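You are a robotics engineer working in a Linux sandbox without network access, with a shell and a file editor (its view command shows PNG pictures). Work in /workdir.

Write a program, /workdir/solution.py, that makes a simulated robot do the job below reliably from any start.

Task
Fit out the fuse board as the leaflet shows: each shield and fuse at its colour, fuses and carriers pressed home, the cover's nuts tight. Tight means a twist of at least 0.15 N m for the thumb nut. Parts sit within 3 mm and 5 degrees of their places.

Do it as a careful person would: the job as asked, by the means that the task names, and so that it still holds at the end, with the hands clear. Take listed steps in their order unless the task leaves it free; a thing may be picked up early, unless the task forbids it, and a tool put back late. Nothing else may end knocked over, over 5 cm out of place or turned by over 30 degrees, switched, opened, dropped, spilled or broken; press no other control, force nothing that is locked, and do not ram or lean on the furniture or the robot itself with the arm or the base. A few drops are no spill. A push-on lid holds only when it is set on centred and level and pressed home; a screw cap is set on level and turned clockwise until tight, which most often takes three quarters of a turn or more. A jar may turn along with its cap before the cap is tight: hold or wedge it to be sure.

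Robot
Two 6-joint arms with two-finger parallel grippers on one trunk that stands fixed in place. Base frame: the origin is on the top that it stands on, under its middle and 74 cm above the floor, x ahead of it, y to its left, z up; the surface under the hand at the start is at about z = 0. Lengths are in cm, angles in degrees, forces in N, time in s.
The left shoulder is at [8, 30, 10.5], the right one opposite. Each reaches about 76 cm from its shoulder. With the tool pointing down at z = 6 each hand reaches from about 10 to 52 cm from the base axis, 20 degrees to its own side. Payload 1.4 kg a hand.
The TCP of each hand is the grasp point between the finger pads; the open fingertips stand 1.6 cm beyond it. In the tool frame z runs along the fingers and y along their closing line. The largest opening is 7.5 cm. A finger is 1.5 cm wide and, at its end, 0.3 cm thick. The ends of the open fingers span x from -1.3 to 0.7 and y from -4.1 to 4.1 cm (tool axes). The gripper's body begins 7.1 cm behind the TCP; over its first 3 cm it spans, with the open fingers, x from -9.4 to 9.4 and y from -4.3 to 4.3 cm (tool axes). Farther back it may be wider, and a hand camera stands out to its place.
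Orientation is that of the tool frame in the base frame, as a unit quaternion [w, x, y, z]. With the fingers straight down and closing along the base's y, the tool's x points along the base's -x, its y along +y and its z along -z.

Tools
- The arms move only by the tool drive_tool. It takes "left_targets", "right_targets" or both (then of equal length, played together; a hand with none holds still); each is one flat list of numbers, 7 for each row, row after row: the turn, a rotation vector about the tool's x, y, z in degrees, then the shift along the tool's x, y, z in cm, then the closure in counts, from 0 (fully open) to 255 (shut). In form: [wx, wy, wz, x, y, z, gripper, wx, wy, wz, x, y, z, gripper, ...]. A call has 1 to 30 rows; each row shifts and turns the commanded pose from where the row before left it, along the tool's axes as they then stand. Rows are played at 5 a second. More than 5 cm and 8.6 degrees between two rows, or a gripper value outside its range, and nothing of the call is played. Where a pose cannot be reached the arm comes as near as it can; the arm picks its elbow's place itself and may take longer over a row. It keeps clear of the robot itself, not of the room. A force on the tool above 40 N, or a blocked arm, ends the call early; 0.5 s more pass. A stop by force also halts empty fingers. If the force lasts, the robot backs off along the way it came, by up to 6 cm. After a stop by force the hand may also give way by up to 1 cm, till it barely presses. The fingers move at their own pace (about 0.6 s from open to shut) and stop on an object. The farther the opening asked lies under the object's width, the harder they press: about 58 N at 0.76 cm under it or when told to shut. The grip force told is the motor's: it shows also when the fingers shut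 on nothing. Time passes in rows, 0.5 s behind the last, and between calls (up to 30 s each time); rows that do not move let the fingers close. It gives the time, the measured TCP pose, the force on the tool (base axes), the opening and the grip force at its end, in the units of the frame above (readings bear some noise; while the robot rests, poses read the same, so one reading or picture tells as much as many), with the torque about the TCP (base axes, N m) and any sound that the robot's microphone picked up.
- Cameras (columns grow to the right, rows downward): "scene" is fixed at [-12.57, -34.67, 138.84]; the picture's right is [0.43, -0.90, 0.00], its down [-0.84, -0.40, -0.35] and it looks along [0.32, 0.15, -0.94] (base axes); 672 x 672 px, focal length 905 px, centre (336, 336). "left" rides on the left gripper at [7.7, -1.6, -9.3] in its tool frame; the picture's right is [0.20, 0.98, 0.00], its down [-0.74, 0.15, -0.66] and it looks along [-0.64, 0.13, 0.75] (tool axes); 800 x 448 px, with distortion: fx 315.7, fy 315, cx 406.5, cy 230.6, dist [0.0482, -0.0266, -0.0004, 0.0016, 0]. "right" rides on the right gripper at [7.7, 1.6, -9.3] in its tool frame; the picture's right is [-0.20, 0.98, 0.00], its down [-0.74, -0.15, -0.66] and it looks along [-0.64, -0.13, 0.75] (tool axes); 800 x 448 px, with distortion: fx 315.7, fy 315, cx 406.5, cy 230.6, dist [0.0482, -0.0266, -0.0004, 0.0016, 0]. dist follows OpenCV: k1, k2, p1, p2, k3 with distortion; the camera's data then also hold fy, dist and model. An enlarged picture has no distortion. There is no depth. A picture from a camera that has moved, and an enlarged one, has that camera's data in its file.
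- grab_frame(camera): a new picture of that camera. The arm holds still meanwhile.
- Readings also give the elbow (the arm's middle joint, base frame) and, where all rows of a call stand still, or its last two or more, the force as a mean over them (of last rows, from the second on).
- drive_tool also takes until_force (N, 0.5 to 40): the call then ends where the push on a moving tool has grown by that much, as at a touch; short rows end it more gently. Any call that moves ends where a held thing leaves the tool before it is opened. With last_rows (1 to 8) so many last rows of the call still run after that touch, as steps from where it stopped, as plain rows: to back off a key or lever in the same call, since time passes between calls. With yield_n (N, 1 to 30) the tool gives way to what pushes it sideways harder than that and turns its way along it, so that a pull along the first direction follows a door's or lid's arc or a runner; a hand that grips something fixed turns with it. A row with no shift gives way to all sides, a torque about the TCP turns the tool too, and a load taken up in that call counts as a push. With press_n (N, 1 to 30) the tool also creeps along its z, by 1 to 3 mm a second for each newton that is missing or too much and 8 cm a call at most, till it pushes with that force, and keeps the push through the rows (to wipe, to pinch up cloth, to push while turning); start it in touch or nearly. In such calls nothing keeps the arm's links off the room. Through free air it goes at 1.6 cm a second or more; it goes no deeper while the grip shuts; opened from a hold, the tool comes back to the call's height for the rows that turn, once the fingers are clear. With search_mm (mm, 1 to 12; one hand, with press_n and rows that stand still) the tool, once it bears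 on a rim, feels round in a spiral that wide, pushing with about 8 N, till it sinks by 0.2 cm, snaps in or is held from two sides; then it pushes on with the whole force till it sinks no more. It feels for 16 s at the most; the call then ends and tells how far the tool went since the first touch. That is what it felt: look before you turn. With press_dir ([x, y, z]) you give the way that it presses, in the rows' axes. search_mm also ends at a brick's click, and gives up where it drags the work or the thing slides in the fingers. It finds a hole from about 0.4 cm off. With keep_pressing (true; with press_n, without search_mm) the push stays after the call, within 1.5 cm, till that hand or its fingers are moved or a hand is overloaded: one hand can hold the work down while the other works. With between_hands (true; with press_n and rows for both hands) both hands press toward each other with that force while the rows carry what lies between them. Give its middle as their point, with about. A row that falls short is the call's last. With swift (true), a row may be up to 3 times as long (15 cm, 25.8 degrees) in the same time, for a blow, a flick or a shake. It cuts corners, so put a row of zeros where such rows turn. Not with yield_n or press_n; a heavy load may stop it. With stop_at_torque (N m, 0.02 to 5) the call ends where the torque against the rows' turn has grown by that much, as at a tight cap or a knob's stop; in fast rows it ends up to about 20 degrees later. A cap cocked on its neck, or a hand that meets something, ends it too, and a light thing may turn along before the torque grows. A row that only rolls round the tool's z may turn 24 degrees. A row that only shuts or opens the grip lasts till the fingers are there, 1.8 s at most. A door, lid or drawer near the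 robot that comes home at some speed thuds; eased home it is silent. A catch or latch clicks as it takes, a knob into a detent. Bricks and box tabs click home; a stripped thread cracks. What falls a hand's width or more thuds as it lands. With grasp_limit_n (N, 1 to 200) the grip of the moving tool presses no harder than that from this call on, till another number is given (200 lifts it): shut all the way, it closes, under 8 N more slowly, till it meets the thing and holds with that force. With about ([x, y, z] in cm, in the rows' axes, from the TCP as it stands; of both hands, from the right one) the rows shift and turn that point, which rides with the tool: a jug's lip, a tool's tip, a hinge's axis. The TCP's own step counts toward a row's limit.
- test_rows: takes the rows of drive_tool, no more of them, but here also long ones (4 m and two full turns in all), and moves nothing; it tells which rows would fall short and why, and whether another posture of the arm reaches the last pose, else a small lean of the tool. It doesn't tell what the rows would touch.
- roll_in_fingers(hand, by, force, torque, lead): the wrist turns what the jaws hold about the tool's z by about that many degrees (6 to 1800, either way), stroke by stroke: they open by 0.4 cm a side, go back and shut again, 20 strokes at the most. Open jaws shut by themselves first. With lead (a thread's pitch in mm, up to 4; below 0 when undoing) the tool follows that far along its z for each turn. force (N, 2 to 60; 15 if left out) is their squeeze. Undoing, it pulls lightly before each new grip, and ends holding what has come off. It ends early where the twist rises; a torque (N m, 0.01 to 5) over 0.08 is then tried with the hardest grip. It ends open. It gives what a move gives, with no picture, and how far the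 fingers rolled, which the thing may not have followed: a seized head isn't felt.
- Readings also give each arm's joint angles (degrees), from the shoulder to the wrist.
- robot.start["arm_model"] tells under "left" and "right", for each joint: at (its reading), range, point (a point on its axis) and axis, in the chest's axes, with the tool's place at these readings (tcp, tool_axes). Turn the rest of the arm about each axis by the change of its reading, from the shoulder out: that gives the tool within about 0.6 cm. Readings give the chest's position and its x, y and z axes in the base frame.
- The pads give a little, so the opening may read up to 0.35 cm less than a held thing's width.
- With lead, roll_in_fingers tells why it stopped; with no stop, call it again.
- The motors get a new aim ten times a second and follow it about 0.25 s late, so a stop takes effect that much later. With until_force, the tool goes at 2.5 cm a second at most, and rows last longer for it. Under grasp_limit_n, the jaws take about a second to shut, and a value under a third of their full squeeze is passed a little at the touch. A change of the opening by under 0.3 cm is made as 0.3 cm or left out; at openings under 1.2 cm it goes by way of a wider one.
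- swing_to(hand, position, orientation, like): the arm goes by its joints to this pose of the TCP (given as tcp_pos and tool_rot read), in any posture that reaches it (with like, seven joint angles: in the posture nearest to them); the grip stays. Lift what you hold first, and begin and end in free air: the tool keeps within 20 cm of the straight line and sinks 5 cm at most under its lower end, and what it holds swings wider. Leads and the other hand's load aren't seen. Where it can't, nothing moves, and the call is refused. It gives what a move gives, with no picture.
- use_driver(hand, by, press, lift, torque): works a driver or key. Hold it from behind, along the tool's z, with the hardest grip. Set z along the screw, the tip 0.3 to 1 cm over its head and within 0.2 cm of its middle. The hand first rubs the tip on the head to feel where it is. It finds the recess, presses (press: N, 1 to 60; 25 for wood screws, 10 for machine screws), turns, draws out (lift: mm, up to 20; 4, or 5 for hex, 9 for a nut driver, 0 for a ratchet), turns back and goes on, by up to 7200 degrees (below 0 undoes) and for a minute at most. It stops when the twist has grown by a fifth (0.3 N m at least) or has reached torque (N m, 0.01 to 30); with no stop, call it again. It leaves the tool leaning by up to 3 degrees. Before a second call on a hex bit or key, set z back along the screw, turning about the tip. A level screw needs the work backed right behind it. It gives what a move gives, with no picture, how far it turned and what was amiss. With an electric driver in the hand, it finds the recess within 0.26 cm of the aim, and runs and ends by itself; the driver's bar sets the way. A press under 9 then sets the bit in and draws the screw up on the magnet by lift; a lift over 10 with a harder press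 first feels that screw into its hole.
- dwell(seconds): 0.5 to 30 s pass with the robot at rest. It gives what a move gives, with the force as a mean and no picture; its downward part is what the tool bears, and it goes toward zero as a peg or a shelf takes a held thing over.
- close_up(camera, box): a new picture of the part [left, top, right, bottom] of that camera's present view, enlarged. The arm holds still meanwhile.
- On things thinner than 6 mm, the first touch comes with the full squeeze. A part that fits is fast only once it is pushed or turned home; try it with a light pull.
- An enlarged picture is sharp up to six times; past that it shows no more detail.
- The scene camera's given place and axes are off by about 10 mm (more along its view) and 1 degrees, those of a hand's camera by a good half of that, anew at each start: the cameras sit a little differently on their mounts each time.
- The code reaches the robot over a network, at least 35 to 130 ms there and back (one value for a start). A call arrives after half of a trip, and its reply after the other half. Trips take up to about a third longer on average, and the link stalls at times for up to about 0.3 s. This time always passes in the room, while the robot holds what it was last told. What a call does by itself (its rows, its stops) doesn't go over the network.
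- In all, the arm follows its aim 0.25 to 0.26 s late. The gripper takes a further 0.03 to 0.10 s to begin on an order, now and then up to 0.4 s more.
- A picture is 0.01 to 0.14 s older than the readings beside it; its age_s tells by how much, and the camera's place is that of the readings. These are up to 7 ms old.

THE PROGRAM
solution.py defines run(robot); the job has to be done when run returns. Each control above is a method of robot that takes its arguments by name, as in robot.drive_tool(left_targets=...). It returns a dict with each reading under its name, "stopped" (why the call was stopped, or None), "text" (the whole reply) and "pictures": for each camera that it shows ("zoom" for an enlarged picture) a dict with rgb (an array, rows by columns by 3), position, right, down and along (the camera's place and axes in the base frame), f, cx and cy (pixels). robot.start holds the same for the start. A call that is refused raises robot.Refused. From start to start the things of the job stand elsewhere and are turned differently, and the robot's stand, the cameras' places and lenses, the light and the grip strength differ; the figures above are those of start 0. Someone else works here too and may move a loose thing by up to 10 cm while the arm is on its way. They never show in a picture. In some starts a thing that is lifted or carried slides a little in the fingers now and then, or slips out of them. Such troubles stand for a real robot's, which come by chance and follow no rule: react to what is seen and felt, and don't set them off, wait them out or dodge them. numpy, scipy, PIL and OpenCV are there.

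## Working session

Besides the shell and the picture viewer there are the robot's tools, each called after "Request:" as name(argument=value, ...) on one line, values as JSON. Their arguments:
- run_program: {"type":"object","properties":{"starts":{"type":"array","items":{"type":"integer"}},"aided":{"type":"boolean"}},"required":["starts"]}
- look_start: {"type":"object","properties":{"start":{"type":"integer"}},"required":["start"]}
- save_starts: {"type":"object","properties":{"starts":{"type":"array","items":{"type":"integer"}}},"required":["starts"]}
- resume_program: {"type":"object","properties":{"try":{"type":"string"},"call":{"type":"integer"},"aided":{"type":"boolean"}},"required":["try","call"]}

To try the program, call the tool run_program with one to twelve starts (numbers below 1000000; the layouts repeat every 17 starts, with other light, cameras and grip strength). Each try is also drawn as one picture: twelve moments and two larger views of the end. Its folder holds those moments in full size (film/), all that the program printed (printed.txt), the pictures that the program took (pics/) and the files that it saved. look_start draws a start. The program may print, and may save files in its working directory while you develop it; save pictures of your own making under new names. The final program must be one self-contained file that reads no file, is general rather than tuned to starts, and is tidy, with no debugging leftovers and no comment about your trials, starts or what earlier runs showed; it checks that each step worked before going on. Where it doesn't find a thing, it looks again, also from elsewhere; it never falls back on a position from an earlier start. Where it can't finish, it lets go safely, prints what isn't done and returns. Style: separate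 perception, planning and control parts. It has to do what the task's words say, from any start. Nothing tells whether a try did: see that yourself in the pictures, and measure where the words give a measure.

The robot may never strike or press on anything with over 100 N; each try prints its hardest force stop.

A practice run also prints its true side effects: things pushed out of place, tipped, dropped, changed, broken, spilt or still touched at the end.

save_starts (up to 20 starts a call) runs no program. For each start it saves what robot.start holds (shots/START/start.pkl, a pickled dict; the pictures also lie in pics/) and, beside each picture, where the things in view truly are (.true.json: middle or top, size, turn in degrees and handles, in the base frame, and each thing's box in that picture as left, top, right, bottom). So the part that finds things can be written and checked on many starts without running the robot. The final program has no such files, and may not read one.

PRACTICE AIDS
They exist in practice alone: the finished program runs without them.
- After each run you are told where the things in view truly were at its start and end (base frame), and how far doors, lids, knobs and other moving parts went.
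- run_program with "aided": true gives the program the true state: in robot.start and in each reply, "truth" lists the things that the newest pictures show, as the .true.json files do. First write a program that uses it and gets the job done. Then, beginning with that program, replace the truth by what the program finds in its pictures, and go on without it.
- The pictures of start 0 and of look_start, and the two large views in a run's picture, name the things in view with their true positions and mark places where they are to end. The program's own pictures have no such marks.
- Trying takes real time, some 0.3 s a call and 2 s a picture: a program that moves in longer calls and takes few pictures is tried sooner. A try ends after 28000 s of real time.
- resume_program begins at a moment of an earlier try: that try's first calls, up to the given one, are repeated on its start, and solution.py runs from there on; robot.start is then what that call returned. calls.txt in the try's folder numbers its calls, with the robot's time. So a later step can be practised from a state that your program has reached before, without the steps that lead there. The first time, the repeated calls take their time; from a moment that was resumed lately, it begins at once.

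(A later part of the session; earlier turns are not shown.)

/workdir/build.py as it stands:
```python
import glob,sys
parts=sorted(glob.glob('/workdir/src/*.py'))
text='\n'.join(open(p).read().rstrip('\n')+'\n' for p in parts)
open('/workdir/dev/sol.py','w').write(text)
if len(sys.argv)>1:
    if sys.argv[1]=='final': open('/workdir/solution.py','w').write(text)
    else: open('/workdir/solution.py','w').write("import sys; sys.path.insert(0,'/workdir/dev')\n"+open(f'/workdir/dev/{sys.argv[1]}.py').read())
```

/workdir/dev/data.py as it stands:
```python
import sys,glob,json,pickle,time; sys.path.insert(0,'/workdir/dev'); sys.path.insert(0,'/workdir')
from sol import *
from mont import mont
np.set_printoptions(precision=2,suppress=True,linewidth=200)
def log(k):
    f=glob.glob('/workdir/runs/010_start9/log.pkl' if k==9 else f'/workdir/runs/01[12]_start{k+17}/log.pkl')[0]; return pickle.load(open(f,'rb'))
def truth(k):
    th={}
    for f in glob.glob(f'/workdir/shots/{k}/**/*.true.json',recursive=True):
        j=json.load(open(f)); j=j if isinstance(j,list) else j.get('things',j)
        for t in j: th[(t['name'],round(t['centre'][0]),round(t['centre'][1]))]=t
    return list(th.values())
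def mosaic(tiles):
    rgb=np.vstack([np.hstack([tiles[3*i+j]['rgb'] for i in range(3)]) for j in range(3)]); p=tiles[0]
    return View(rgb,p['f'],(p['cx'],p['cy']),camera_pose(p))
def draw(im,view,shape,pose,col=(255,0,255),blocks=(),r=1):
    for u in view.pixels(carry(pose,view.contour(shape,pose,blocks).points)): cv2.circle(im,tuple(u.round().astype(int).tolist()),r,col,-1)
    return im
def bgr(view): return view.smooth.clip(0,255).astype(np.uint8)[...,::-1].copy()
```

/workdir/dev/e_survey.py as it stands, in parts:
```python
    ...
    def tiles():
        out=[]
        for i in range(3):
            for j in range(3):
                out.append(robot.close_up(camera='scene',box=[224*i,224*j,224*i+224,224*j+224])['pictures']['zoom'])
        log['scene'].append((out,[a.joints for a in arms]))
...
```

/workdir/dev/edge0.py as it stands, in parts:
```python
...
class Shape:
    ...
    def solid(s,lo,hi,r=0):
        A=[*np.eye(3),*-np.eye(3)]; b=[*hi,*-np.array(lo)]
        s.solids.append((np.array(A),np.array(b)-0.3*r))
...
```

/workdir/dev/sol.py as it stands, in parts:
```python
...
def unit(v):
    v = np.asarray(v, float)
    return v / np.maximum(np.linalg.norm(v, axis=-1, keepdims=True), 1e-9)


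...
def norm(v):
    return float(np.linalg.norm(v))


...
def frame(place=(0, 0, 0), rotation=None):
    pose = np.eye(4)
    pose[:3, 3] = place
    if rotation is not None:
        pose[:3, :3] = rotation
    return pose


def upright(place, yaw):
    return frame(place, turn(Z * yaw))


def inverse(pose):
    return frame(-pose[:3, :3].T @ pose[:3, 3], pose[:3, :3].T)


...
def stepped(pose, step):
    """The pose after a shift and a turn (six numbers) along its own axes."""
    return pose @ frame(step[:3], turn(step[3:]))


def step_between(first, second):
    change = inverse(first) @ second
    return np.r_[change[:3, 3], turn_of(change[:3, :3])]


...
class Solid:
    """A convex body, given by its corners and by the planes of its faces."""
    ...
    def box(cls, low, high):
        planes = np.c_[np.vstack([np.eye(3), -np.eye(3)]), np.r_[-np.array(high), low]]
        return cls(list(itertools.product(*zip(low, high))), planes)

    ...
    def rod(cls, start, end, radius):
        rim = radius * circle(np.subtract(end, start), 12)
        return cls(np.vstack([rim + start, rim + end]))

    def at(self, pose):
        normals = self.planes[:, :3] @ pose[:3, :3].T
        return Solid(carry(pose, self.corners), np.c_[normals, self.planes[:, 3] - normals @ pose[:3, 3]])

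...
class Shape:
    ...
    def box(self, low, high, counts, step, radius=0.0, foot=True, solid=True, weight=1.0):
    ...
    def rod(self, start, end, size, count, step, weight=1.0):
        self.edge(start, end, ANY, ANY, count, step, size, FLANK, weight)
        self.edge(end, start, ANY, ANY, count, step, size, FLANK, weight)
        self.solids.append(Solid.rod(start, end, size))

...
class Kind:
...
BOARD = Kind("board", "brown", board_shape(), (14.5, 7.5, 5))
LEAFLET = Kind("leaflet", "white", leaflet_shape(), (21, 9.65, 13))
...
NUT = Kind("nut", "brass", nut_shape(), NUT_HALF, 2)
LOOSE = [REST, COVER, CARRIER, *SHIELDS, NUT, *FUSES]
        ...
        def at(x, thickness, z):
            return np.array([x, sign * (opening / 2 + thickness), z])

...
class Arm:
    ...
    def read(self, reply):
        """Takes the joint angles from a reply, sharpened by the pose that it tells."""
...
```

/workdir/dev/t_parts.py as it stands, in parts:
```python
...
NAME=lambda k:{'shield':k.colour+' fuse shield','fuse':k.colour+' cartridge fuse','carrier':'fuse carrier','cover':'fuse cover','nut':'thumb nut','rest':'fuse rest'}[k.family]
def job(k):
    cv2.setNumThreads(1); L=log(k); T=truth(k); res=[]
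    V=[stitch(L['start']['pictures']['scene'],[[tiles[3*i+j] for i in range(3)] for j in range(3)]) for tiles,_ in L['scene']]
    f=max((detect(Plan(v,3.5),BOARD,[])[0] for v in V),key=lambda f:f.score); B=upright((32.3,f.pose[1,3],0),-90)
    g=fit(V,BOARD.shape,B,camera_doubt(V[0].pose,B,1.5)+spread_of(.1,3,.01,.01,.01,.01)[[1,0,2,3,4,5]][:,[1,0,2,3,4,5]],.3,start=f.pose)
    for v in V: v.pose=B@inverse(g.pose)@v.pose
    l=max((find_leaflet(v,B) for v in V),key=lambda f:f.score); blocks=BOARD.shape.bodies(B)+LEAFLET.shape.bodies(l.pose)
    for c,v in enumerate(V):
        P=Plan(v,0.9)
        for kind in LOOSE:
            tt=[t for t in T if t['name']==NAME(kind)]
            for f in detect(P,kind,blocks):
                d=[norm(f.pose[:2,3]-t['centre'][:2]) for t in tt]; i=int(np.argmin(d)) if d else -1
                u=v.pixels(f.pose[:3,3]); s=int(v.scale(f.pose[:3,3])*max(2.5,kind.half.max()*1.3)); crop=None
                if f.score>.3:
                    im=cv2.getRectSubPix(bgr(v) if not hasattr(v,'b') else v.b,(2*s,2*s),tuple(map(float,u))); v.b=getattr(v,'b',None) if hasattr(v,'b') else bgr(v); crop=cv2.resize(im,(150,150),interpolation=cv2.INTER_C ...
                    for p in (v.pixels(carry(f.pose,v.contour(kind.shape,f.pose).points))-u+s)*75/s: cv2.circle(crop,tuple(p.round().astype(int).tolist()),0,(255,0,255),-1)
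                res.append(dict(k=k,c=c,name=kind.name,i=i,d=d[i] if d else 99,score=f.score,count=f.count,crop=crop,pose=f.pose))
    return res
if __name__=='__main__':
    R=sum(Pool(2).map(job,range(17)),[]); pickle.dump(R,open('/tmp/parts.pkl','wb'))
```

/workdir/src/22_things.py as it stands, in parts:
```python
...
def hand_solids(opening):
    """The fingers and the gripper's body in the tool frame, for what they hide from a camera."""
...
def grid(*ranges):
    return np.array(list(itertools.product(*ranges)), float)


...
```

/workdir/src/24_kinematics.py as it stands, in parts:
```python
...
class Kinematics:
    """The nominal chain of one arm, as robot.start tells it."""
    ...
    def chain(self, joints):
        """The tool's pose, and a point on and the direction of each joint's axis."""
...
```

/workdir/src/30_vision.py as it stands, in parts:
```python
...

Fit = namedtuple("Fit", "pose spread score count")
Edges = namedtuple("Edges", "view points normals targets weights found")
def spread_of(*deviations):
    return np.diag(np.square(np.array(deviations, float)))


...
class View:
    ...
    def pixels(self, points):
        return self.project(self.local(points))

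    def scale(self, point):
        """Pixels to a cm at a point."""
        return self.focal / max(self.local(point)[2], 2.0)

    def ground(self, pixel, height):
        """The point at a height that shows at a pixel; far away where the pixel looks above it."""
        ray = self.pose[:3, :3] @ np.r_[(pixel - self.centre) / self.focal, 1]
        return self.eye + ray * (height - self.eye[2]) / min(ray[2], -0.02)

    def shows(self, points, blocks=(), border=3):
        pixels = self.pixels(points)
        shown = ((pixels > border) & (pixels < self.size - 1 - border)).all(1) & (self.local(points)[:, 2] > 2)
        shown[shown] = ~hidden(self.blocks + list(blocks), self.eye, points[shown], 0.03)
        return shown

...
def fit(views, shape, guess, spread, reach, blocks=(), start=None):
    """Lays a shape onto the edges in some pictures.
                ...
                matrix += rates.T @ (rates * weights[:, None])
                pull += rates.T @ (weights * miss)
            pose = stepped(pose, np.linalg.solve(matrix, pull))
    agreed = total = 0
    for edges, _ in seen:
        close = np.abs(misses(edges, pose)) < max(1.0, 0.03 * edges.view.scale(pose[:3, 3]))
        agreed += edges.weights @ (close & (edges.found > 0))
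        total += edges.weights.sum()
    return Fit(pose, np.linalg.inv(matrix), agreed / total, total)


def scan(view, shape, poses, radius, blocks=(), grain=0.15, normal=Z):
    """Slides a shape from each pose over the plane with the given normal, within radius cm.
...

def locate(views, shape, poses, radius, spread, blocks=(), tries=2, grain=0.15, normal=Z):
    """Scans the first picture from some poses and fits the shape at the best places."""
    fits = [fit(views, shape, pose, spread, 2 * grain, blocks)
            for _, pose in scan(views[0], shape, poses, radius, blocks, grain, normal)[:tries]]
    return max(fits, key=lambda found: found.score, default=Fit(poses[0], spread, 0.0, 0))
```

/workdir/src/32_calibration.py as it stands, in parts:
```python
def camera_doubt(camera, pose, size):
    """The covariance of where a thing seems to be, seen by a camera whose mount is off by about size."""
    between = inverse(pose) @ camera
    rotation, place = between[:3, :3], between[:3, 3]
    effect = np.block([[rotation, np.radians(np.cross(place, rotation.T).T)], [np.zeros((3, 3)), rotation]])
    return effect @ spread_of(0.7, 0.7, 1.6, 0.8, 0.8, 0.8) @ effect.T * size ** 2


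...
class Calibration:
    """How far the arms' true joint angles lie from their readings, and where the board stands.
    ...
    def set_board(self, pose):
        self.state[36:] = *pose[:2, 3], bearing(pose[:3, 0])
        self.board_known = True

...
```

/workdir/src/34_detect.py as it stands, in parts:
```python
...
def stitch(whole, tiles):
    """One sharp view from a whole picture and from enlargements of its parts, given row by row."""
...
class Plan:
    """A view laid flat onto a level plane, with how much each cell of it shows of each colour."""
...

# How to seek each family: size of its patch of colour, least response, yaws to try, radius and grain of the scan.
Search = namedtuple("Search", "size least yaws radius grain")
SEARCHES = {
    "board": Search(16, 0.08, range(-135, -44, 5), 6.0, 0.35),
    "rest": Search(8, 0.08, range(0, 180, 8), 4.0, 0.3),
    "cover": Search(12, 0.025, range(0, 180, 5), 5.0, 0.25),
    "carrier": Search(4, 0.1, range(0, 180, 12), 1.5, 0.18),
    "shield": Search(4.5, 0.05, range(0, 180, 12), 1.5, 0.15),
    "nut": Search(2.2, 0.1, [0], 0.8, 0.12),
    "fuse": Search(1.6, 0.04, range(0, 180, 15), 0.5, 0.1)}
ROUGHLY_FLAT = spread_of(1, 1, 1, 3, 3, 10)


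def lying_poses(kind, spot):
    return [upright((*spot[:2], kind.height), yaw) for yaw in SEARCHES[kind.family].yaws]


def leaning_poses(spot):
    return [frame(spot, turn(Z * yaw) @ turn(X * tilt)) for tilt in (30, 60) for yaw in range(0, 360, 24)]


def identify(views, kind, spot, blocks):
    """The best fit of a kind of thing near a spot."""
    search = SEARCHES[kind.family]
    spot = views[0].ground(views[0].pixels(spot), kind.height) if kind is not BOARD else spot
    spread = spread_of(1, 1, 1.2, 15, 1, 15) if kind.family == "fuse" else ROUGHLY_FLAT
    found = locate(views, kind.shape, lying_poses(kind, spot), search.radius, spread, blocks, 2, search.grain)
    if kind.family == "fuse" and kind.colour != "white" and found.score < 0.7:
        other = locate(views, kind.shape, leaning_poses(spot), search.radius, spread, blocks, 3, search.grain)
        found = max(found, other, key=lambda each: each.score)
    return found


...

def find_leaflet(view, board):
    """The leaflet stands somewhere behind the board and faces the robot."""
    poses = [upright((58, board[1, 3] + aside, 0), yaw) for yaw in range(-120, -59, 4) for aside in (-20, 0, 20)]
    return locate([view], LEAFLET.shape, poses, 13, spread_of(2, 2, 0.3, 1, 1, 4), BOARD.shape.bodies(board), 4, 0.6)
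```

View /workdir/v/a.png

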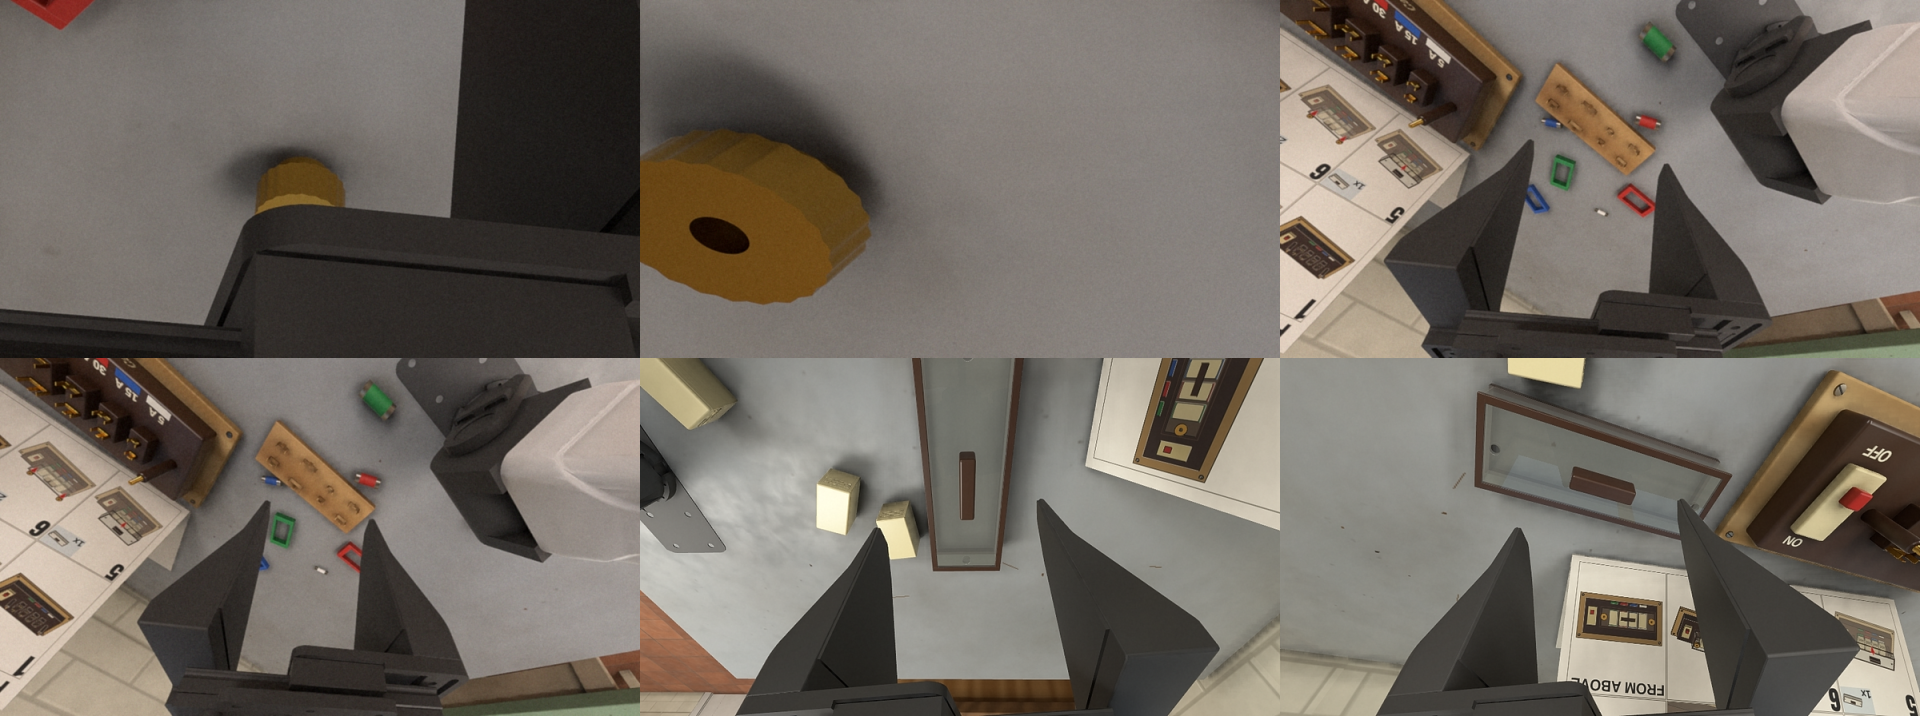

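```bash
cd /workdir; python3 - <<'E'
p='src/30_vision.py'; s=open(p).read()
s=s.replace("return Fit(pose, np.linalg.inv(matrix), agreed / total, total)","""step = step_between(guess, pose)
    likely = step @ prior @ step < 60
    return Fit(pose, np.linalg.inv(matrix), likely * agreed / (total + 3))""")
s=s.replace('"pose spread score count"','"pose spread score"').replace("0.0, 0)","0.0)")
s=s.replace('''def locate(views, shape, poses, radius, spread, blocks=(), tries=2, grain=0.15, normal=Z):
    """Scans the first picture from some poses and fits the shape at the best places."""
    fits = [fit(views, shape, pose, spread, 2 * grain, blocks)
            for _, pose in scan(views[0], shape, poses, radius, blocks, grain, normal)[:tries]]''','''def locate(views, shape, poses, radius, spread, blocks=(), tries=2, grain=0.15, normal=Z):
    """Scans the first picture from some poses and fits the shape at the best places."""
    fits = [fit(views, shape, pose, spread, 2 * grain, blocks)
            for contrast, pose in scan(views[0], shape, poses, radius, blocks, grain, normal)[:tries] if contrast > 0.2]''')
open(p,'w').write(s)
p='src/34_detect.py'; s=open(p).read()
a=s.index('def identify'); b=s.index('def find_leaflet')
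s=s[:a]+'''def identify(view, kind, spot, blocks):
    """The best fit of a kind of thing near a spot."""
    search = SEARCHES[kind.family]
    if kind is not BOARD:
        spot = view.ground(view.pixels(spot), kind.height)
    spread = ANY_SLOPE if kind.family == "fuse" else ROUGHLY_FLAT
    found = locate([view], kind.shape, lying_poses(kind, spot), search.radius, spread, blocks, 2, search.grain)
    if kind.family == "fuse" and kind.colour != "white" and found.score < 0.7:
        other = locate([view], kind.shape, leaning_poses(spot), search.radius, spread, blocks, 3, search.grain)
        found = max(found, other, key=lambda each: each.score)
    return found


def detect(plan, kind, blocks, taken=()):
    """Fits of a kind of thing wherever its colour shows in a plan, the best first.

    Blocks are bodies that hide it; taken are bodies whose colour is already accounted for.
    """
    search, view, fits = SEARCHES[kind.family], plan.view, []
    spots = plan.spots(kind.colour, search.size, search.least, 200)
    for spot in spots[view.shows(spots, list(blocks) + list(taken))][:kind.count + 7]:
        if all(norm(spot[:2] - found.pose[:2, 3]) > kind.half[:2].min() for found in fits):
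            found = identify(view, kind, spot, blocks)
            if found.score > search.enough:
                fits.append(found)
    fits.sort(key=lambda found: -found.score)
    return [found for k, found in enumerate(fits)
            if all(norm(found.pose[:2, 3] - other.pose[:2, 3]) > kind.half[:2].min() for other in fits[:k])]


'''+s[b:]
s=s.replace('''radius and grain of the scan.
Search = namedtuple("Search", "size least yaws radius grain")''','''radius and grain of the scan,
# and the score that is enough.
Search = namedtuple("Search", "size least yaws radius grain enough")''')
for a,b in(("6.0, 0.35)","6.0, 0.35, 0.33)"),("4.0, 0.3)","4.0, 0.3, 0.55)"),("5.0, 0.25)","5.0, 0.25, 0.55)"),("1.5, 0.18)","1.5, 0.18, 0.65)"),("1.5, 0.15)","1.5, 0.15, 0.62)"),("0.8, 0.12)","0.8, 0.12, 0.4)"),("0.5, 0.1)","0.5, 0.1, 0.58)")): s=s.replace(a,b)
s=s.replace("ROUGHLY_FLAT = spread_of(1, 1, 1, 3, 3, 10)","ROUGHLY_FLAT = spread_of(1, 1, 1, 3, 3, 10)\nANY_SLOPE = spread_of(1, 1, 1.2, 15, 1, 15)")
open(p,'w').write(s)
p='src/24_kinematics.py'; s=open(p).read()
s+='''
    def stand(self):
        """The arm's foot plate and column."""
        return [Solid.box(self.foot - (3.8, 10.3, 0), self.foot + (3.8, 10.3, 0.4)),
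                Solid.rod(self.foot, self.foot + Z * 14, 4.6)]

    def links(self, joints):
        """Bodies round the upper arm, the forearm and the wrist."""
        points = self.chain(joints)[1]
        ends = [(points[1], points[2], 4.6), (points[2], points[3], 5.5), (points[3], points[5], 6.0)]
        return [Solid.rod(start - unit(end - start) * 3, end + unit(end - start) * 4, size) for start, end, size in ends]


POLE = [Solid.rod((0, 0, 0), (0, 0, 12), 6.0), Solid.rod((0, 0, 0), (0, 0, 60), 3.2)]
'''
open(p,'w').write(s)
E
cat > src/36_world.py <<'E'

def straightened(kind, pose):
    """A pose with the turn that the thing's symmetry leaves free chosen so that its z points up."""
    place, rotation = pose[:3, 3], pose[:3, :3]
    if kind.family == "fuse":
        across = unit(np.cross(rotation[:, 1], Z))
        return frame(place, np.column_stack([across, rotation[:, 1], np.cross(across, rotation[:, 1])]))
    if kind.family == "shield" and rotation[2, 2] < 0:
        return stepped(pose, (0, 0, 0, 0, 180, 0))
    return pose


def slope(pose):
    return math.degrees(math.acos(np.clip(pose[2, 2], -1, 1)))


def lies_flat(kind, pose):
    return slope(pose) < 7 and abs(pose[2, 3] - kind.height) < 0.6


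class Thing:
    """A loose thing. Its score tells how well its place is borne out; at 0 it has to be found again."""

    def __init__(self, kind, found):
        self.kind, self.home, self.held = kind, None, False
        self.take(found)

    def take(self, found):
        self.pose, self.score = straightened(self.kind, found.pose), found.score

    @property
    def place(self):
        return self.pose[:3, 3]

    def bodies(self):
        return [solid.at(self.pose) for solid in self.kind.solids]


class World:
    """What is known about the board, the leaflet and the loose things."""

    def __init__(self, calibration):
        self.calibration, self.leaflet, self.things = calibration, None, []

    @property
    def board(self):
        return self.calibration.board

    def loose(self, kind=None):
        return [thing for thing in self.things if thing.home is None and not thing.held and kind in (None, thing.kind)]

    def fitted(self):
        return [thing for thing in self.things if thing.home is not None]

    def missing(self, kind):
        return kind.count - sum(thing.kind is kind and thing.score > 0 for thing in self.things)

    def fitted_bodies(self, board=None):
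        board = self.board if board is None else board
        return [solid.at(board @ thing.home) for thing in self.fitted() for solid in thing.kind.solids]

    def fixtures(self):
        """The bodies that stay where they are."""
        bodies = BOARD.shape.bodies(self.board) + self.fitted_bodies()
        return bodies + (LEAFLET.shape.bodies(self.leaflet) if self.leaflet is not None else [])

    def observe(self, view, around=None, kinds=LOOSE):
        """Finds the loose things in a view and brings their places up to date."""
        plan, blocks, taken = Plan(view, 0.9, around), self.fixtures(), {}
        for kind in kinds:
            if self.loose(kind) or self.missing(kind):
                same = taken.setdefault(kind.colour, [])
                fits = detect(plan, kind, blocks, same + taken.get("cream", []) * (kind.colour == "white"))
                self.merge(kind, fits, view, blocks)
                same += [Solid.box(-kind.half - 0.2, kind.half + 0.2).at(found.pose) for found in fits]

    def merge(self, kind, fits, view, blocks):
        known, fits = self.loose(kind), list(fits)
        while known and fits:
            thing, index = min(itertools.product(known, range(len(fits))),
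                               key=lambda pair: norm(pair[0].place - fits[pair[1]].pose[:3, 3]))
            if norm(thing.place - fits[index].pose[:3, 3]) > 4.5:
                break
            thing.take(fits.pop(index))
            known.remove(thing)
        for thing in known:
            corners = thing.place + grid(*[(-reach, reach) for reach in kind.half[:2] + 1.5], [0])
            if view.scale(thing.place) > 11 and view.shows(corners, blocks, 12).all():
                thing.score = min(thing.score, 0.2)
        for found in fits:
            weakest = min(known, key=lambda thing: thing.score, default=None)
            if sum(thing.kind is kind for thing in self.things) < kind.count:
                self.things.append(Thing(kind, found))
            elif weakest is not None and weakest.score < found.score - 0.15:
                weakest.take(found)
                known.remove(weakest)

E
python3 build.py; cat > dev/t_world.py <<'E'
from data import *
from t_parts import NAME
from multiprocessing import Pool
def job(k):
    cv2.setNumThreads(1); L=log(k); T=truth(k); t0=time.time(); st=L['start']; K=[Kinematics(st,s) for s in('left','right')]
    V=[stitch(st['pictures']['scene'],[[tiles[3*i+j] for i in range(3)] for j in range(3)]) for tiles,_ in L['scene']]
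    for v,(_,qs) in zip(V,L['scene']): v.blocks=POLE+sum((kk.stand()+kk.links(q)+[s.at(kk.pose(q)) for s in hand_solids(7.5)] for kk,q in zip(K,qs)),[])
    f=max(sum((detect(Plan(v,3.5),BOARD,[]) for v in V),[]),key=lambda f:f.score); B=upright((32.3,f.pose[1,3],0),-90)
    g=fit(V,BOARD.shape,B,camera_doubt(V[0].pose,B,1.5)+spread_of(3,.1,.01,.01,.01,.01),.3,start=f.pose)
    for v in V: v.pose=B@inverse(g.pose)@v.pose
    cal=Calibration(); cal.set_board(B); W=World(cal); l=max((find_leaflet(v,B) for v in V),key=lambda f:f.score); W.leaflet=l.pose
    for v in V: W.observe(v)
    out='%d B%.2f L%.2f'%(k,f.score,l.score); odd=[]
    for kind in LOOSE:
        tt=[t for t in T if t['name']==NAME(kind)]; m=W.missing(kind)
        if m: out+=' MISS %s x%d'%(kind.name,m)
        for th in W.loose(kind):
            d=min([norm(th.place[:2]-t['centre'][:2]) for t in tt]+[99])
            if d>3.5 and len(tt)==kind.count: out+=' FALSE %s %.2f'%(kind.name,th.score); odd.append(th)
            elif th.score<.6 and kind is not NUT: out+=' weak %s %.2f'%(kind.name,th.score)
    print(out,'%.0fs'%(time.time()-t0),flush=True)
    return B,l.pose,[(LOOSE.index(t.kind),t.pose,t.score) for t in W.things]
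if __name__=='__main__':
    R=Pool(2).map(job,range(17)); pickle.dump(R,open('/tmp/worlds.pkl','wb'))
E
cd dev; time python3 t_world.py
```

```text
3 B0.84 L0.97 24s
0 B0.86 L0.97 25s
4 B0.88 L0.97 15s
1 B0.67 L0.93 MISS cover x1 MISS carrier x2 MISS red shield x1 FALSE nut 0.52 FALSE white fuse 0.65 18s
2 B0.79 L0.97 MISS carrier x1 MISS nut x1 12s
5 B0.87 L0.97 25s
6 B0.87 L0.97 MISS carrier x1 MISS nut x1 19s
9 B0.68 L0.95 MISS cover x1 MISS carrier x4 FALSE blue fuse 0.68 19s
7 B0.85 L0.97 MISS carrier x1 FALSE white fuse 0.66 25s
10 B0.73 L0.96 MISS cover x1 MISS carrier x4 MISS nut x2 18s
11 B0.82 L0.97 MISS rest x1 MISS carrier x2 MISS white shield x1 MISS blue shield x1 MISS red shield x1 MISS green shield x1 MISS nut x2 MISS red fuse x1 FALSE green fuse 0.72 9s
8 B0.88 L0.97 21s
15 B0.83 L0.96 MISS carrier x1 MISS white shield x1 MISS green shield x1 MISS nut x2 MISS white fuse x1 FALSE blue fuse 0.61 MISS red fuse x1 MISS green fuse x1 13s
12 B0.90 L0.97 MISS carrier x1 26s
16 B0.86 L0.97 MISS carrier x1 20s
13 B0.81 L0.97 FALSE carrier 0.69 MISS nut x1 22s
14 B0.85 L0.97 FALSE blue fuse 0.66 20s
real	2m59.459s
user	5m26.526s
sys	0m3.298s
```

```bash
cd /workdir; ls; ls src dev; wc -l src/*
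```

```text
build.py
dev
mont.py
pics
runs
shots
solution.py
src
start0
v
dev:
__pycache__
ba.pkl
ba.py
ba2.pkl
base.py
boardfit.py
data.py
e_survey.py
edge0.py
fingerfit.py
fingerfit2.py
kcal.py
kcal2.py
kin0.py
kobs.pkl
partfit.py
rough.py
sol.py
t_board.py
t_parts.py
t_parts2.py
t_world.py
ws.py

src:
00_head.py
10_geometry.py
20_shape.py
22_things.py
24_kinematics.py
30_vision.py
32_calibration.py
34_detect.py
36_world.py
50_control.py
   15 src/00_head.py
  156 src/10_geometry.py
   84 src/20_shape.py
  190 src/22_things.py
   82 src/24_kinematics.py
  172 src/30_vision.py
   83 src/32_calibration.py
  139 src/34_detect.py
   97 src/36_world.py
  174 src/50_control.py
 1192 total
```

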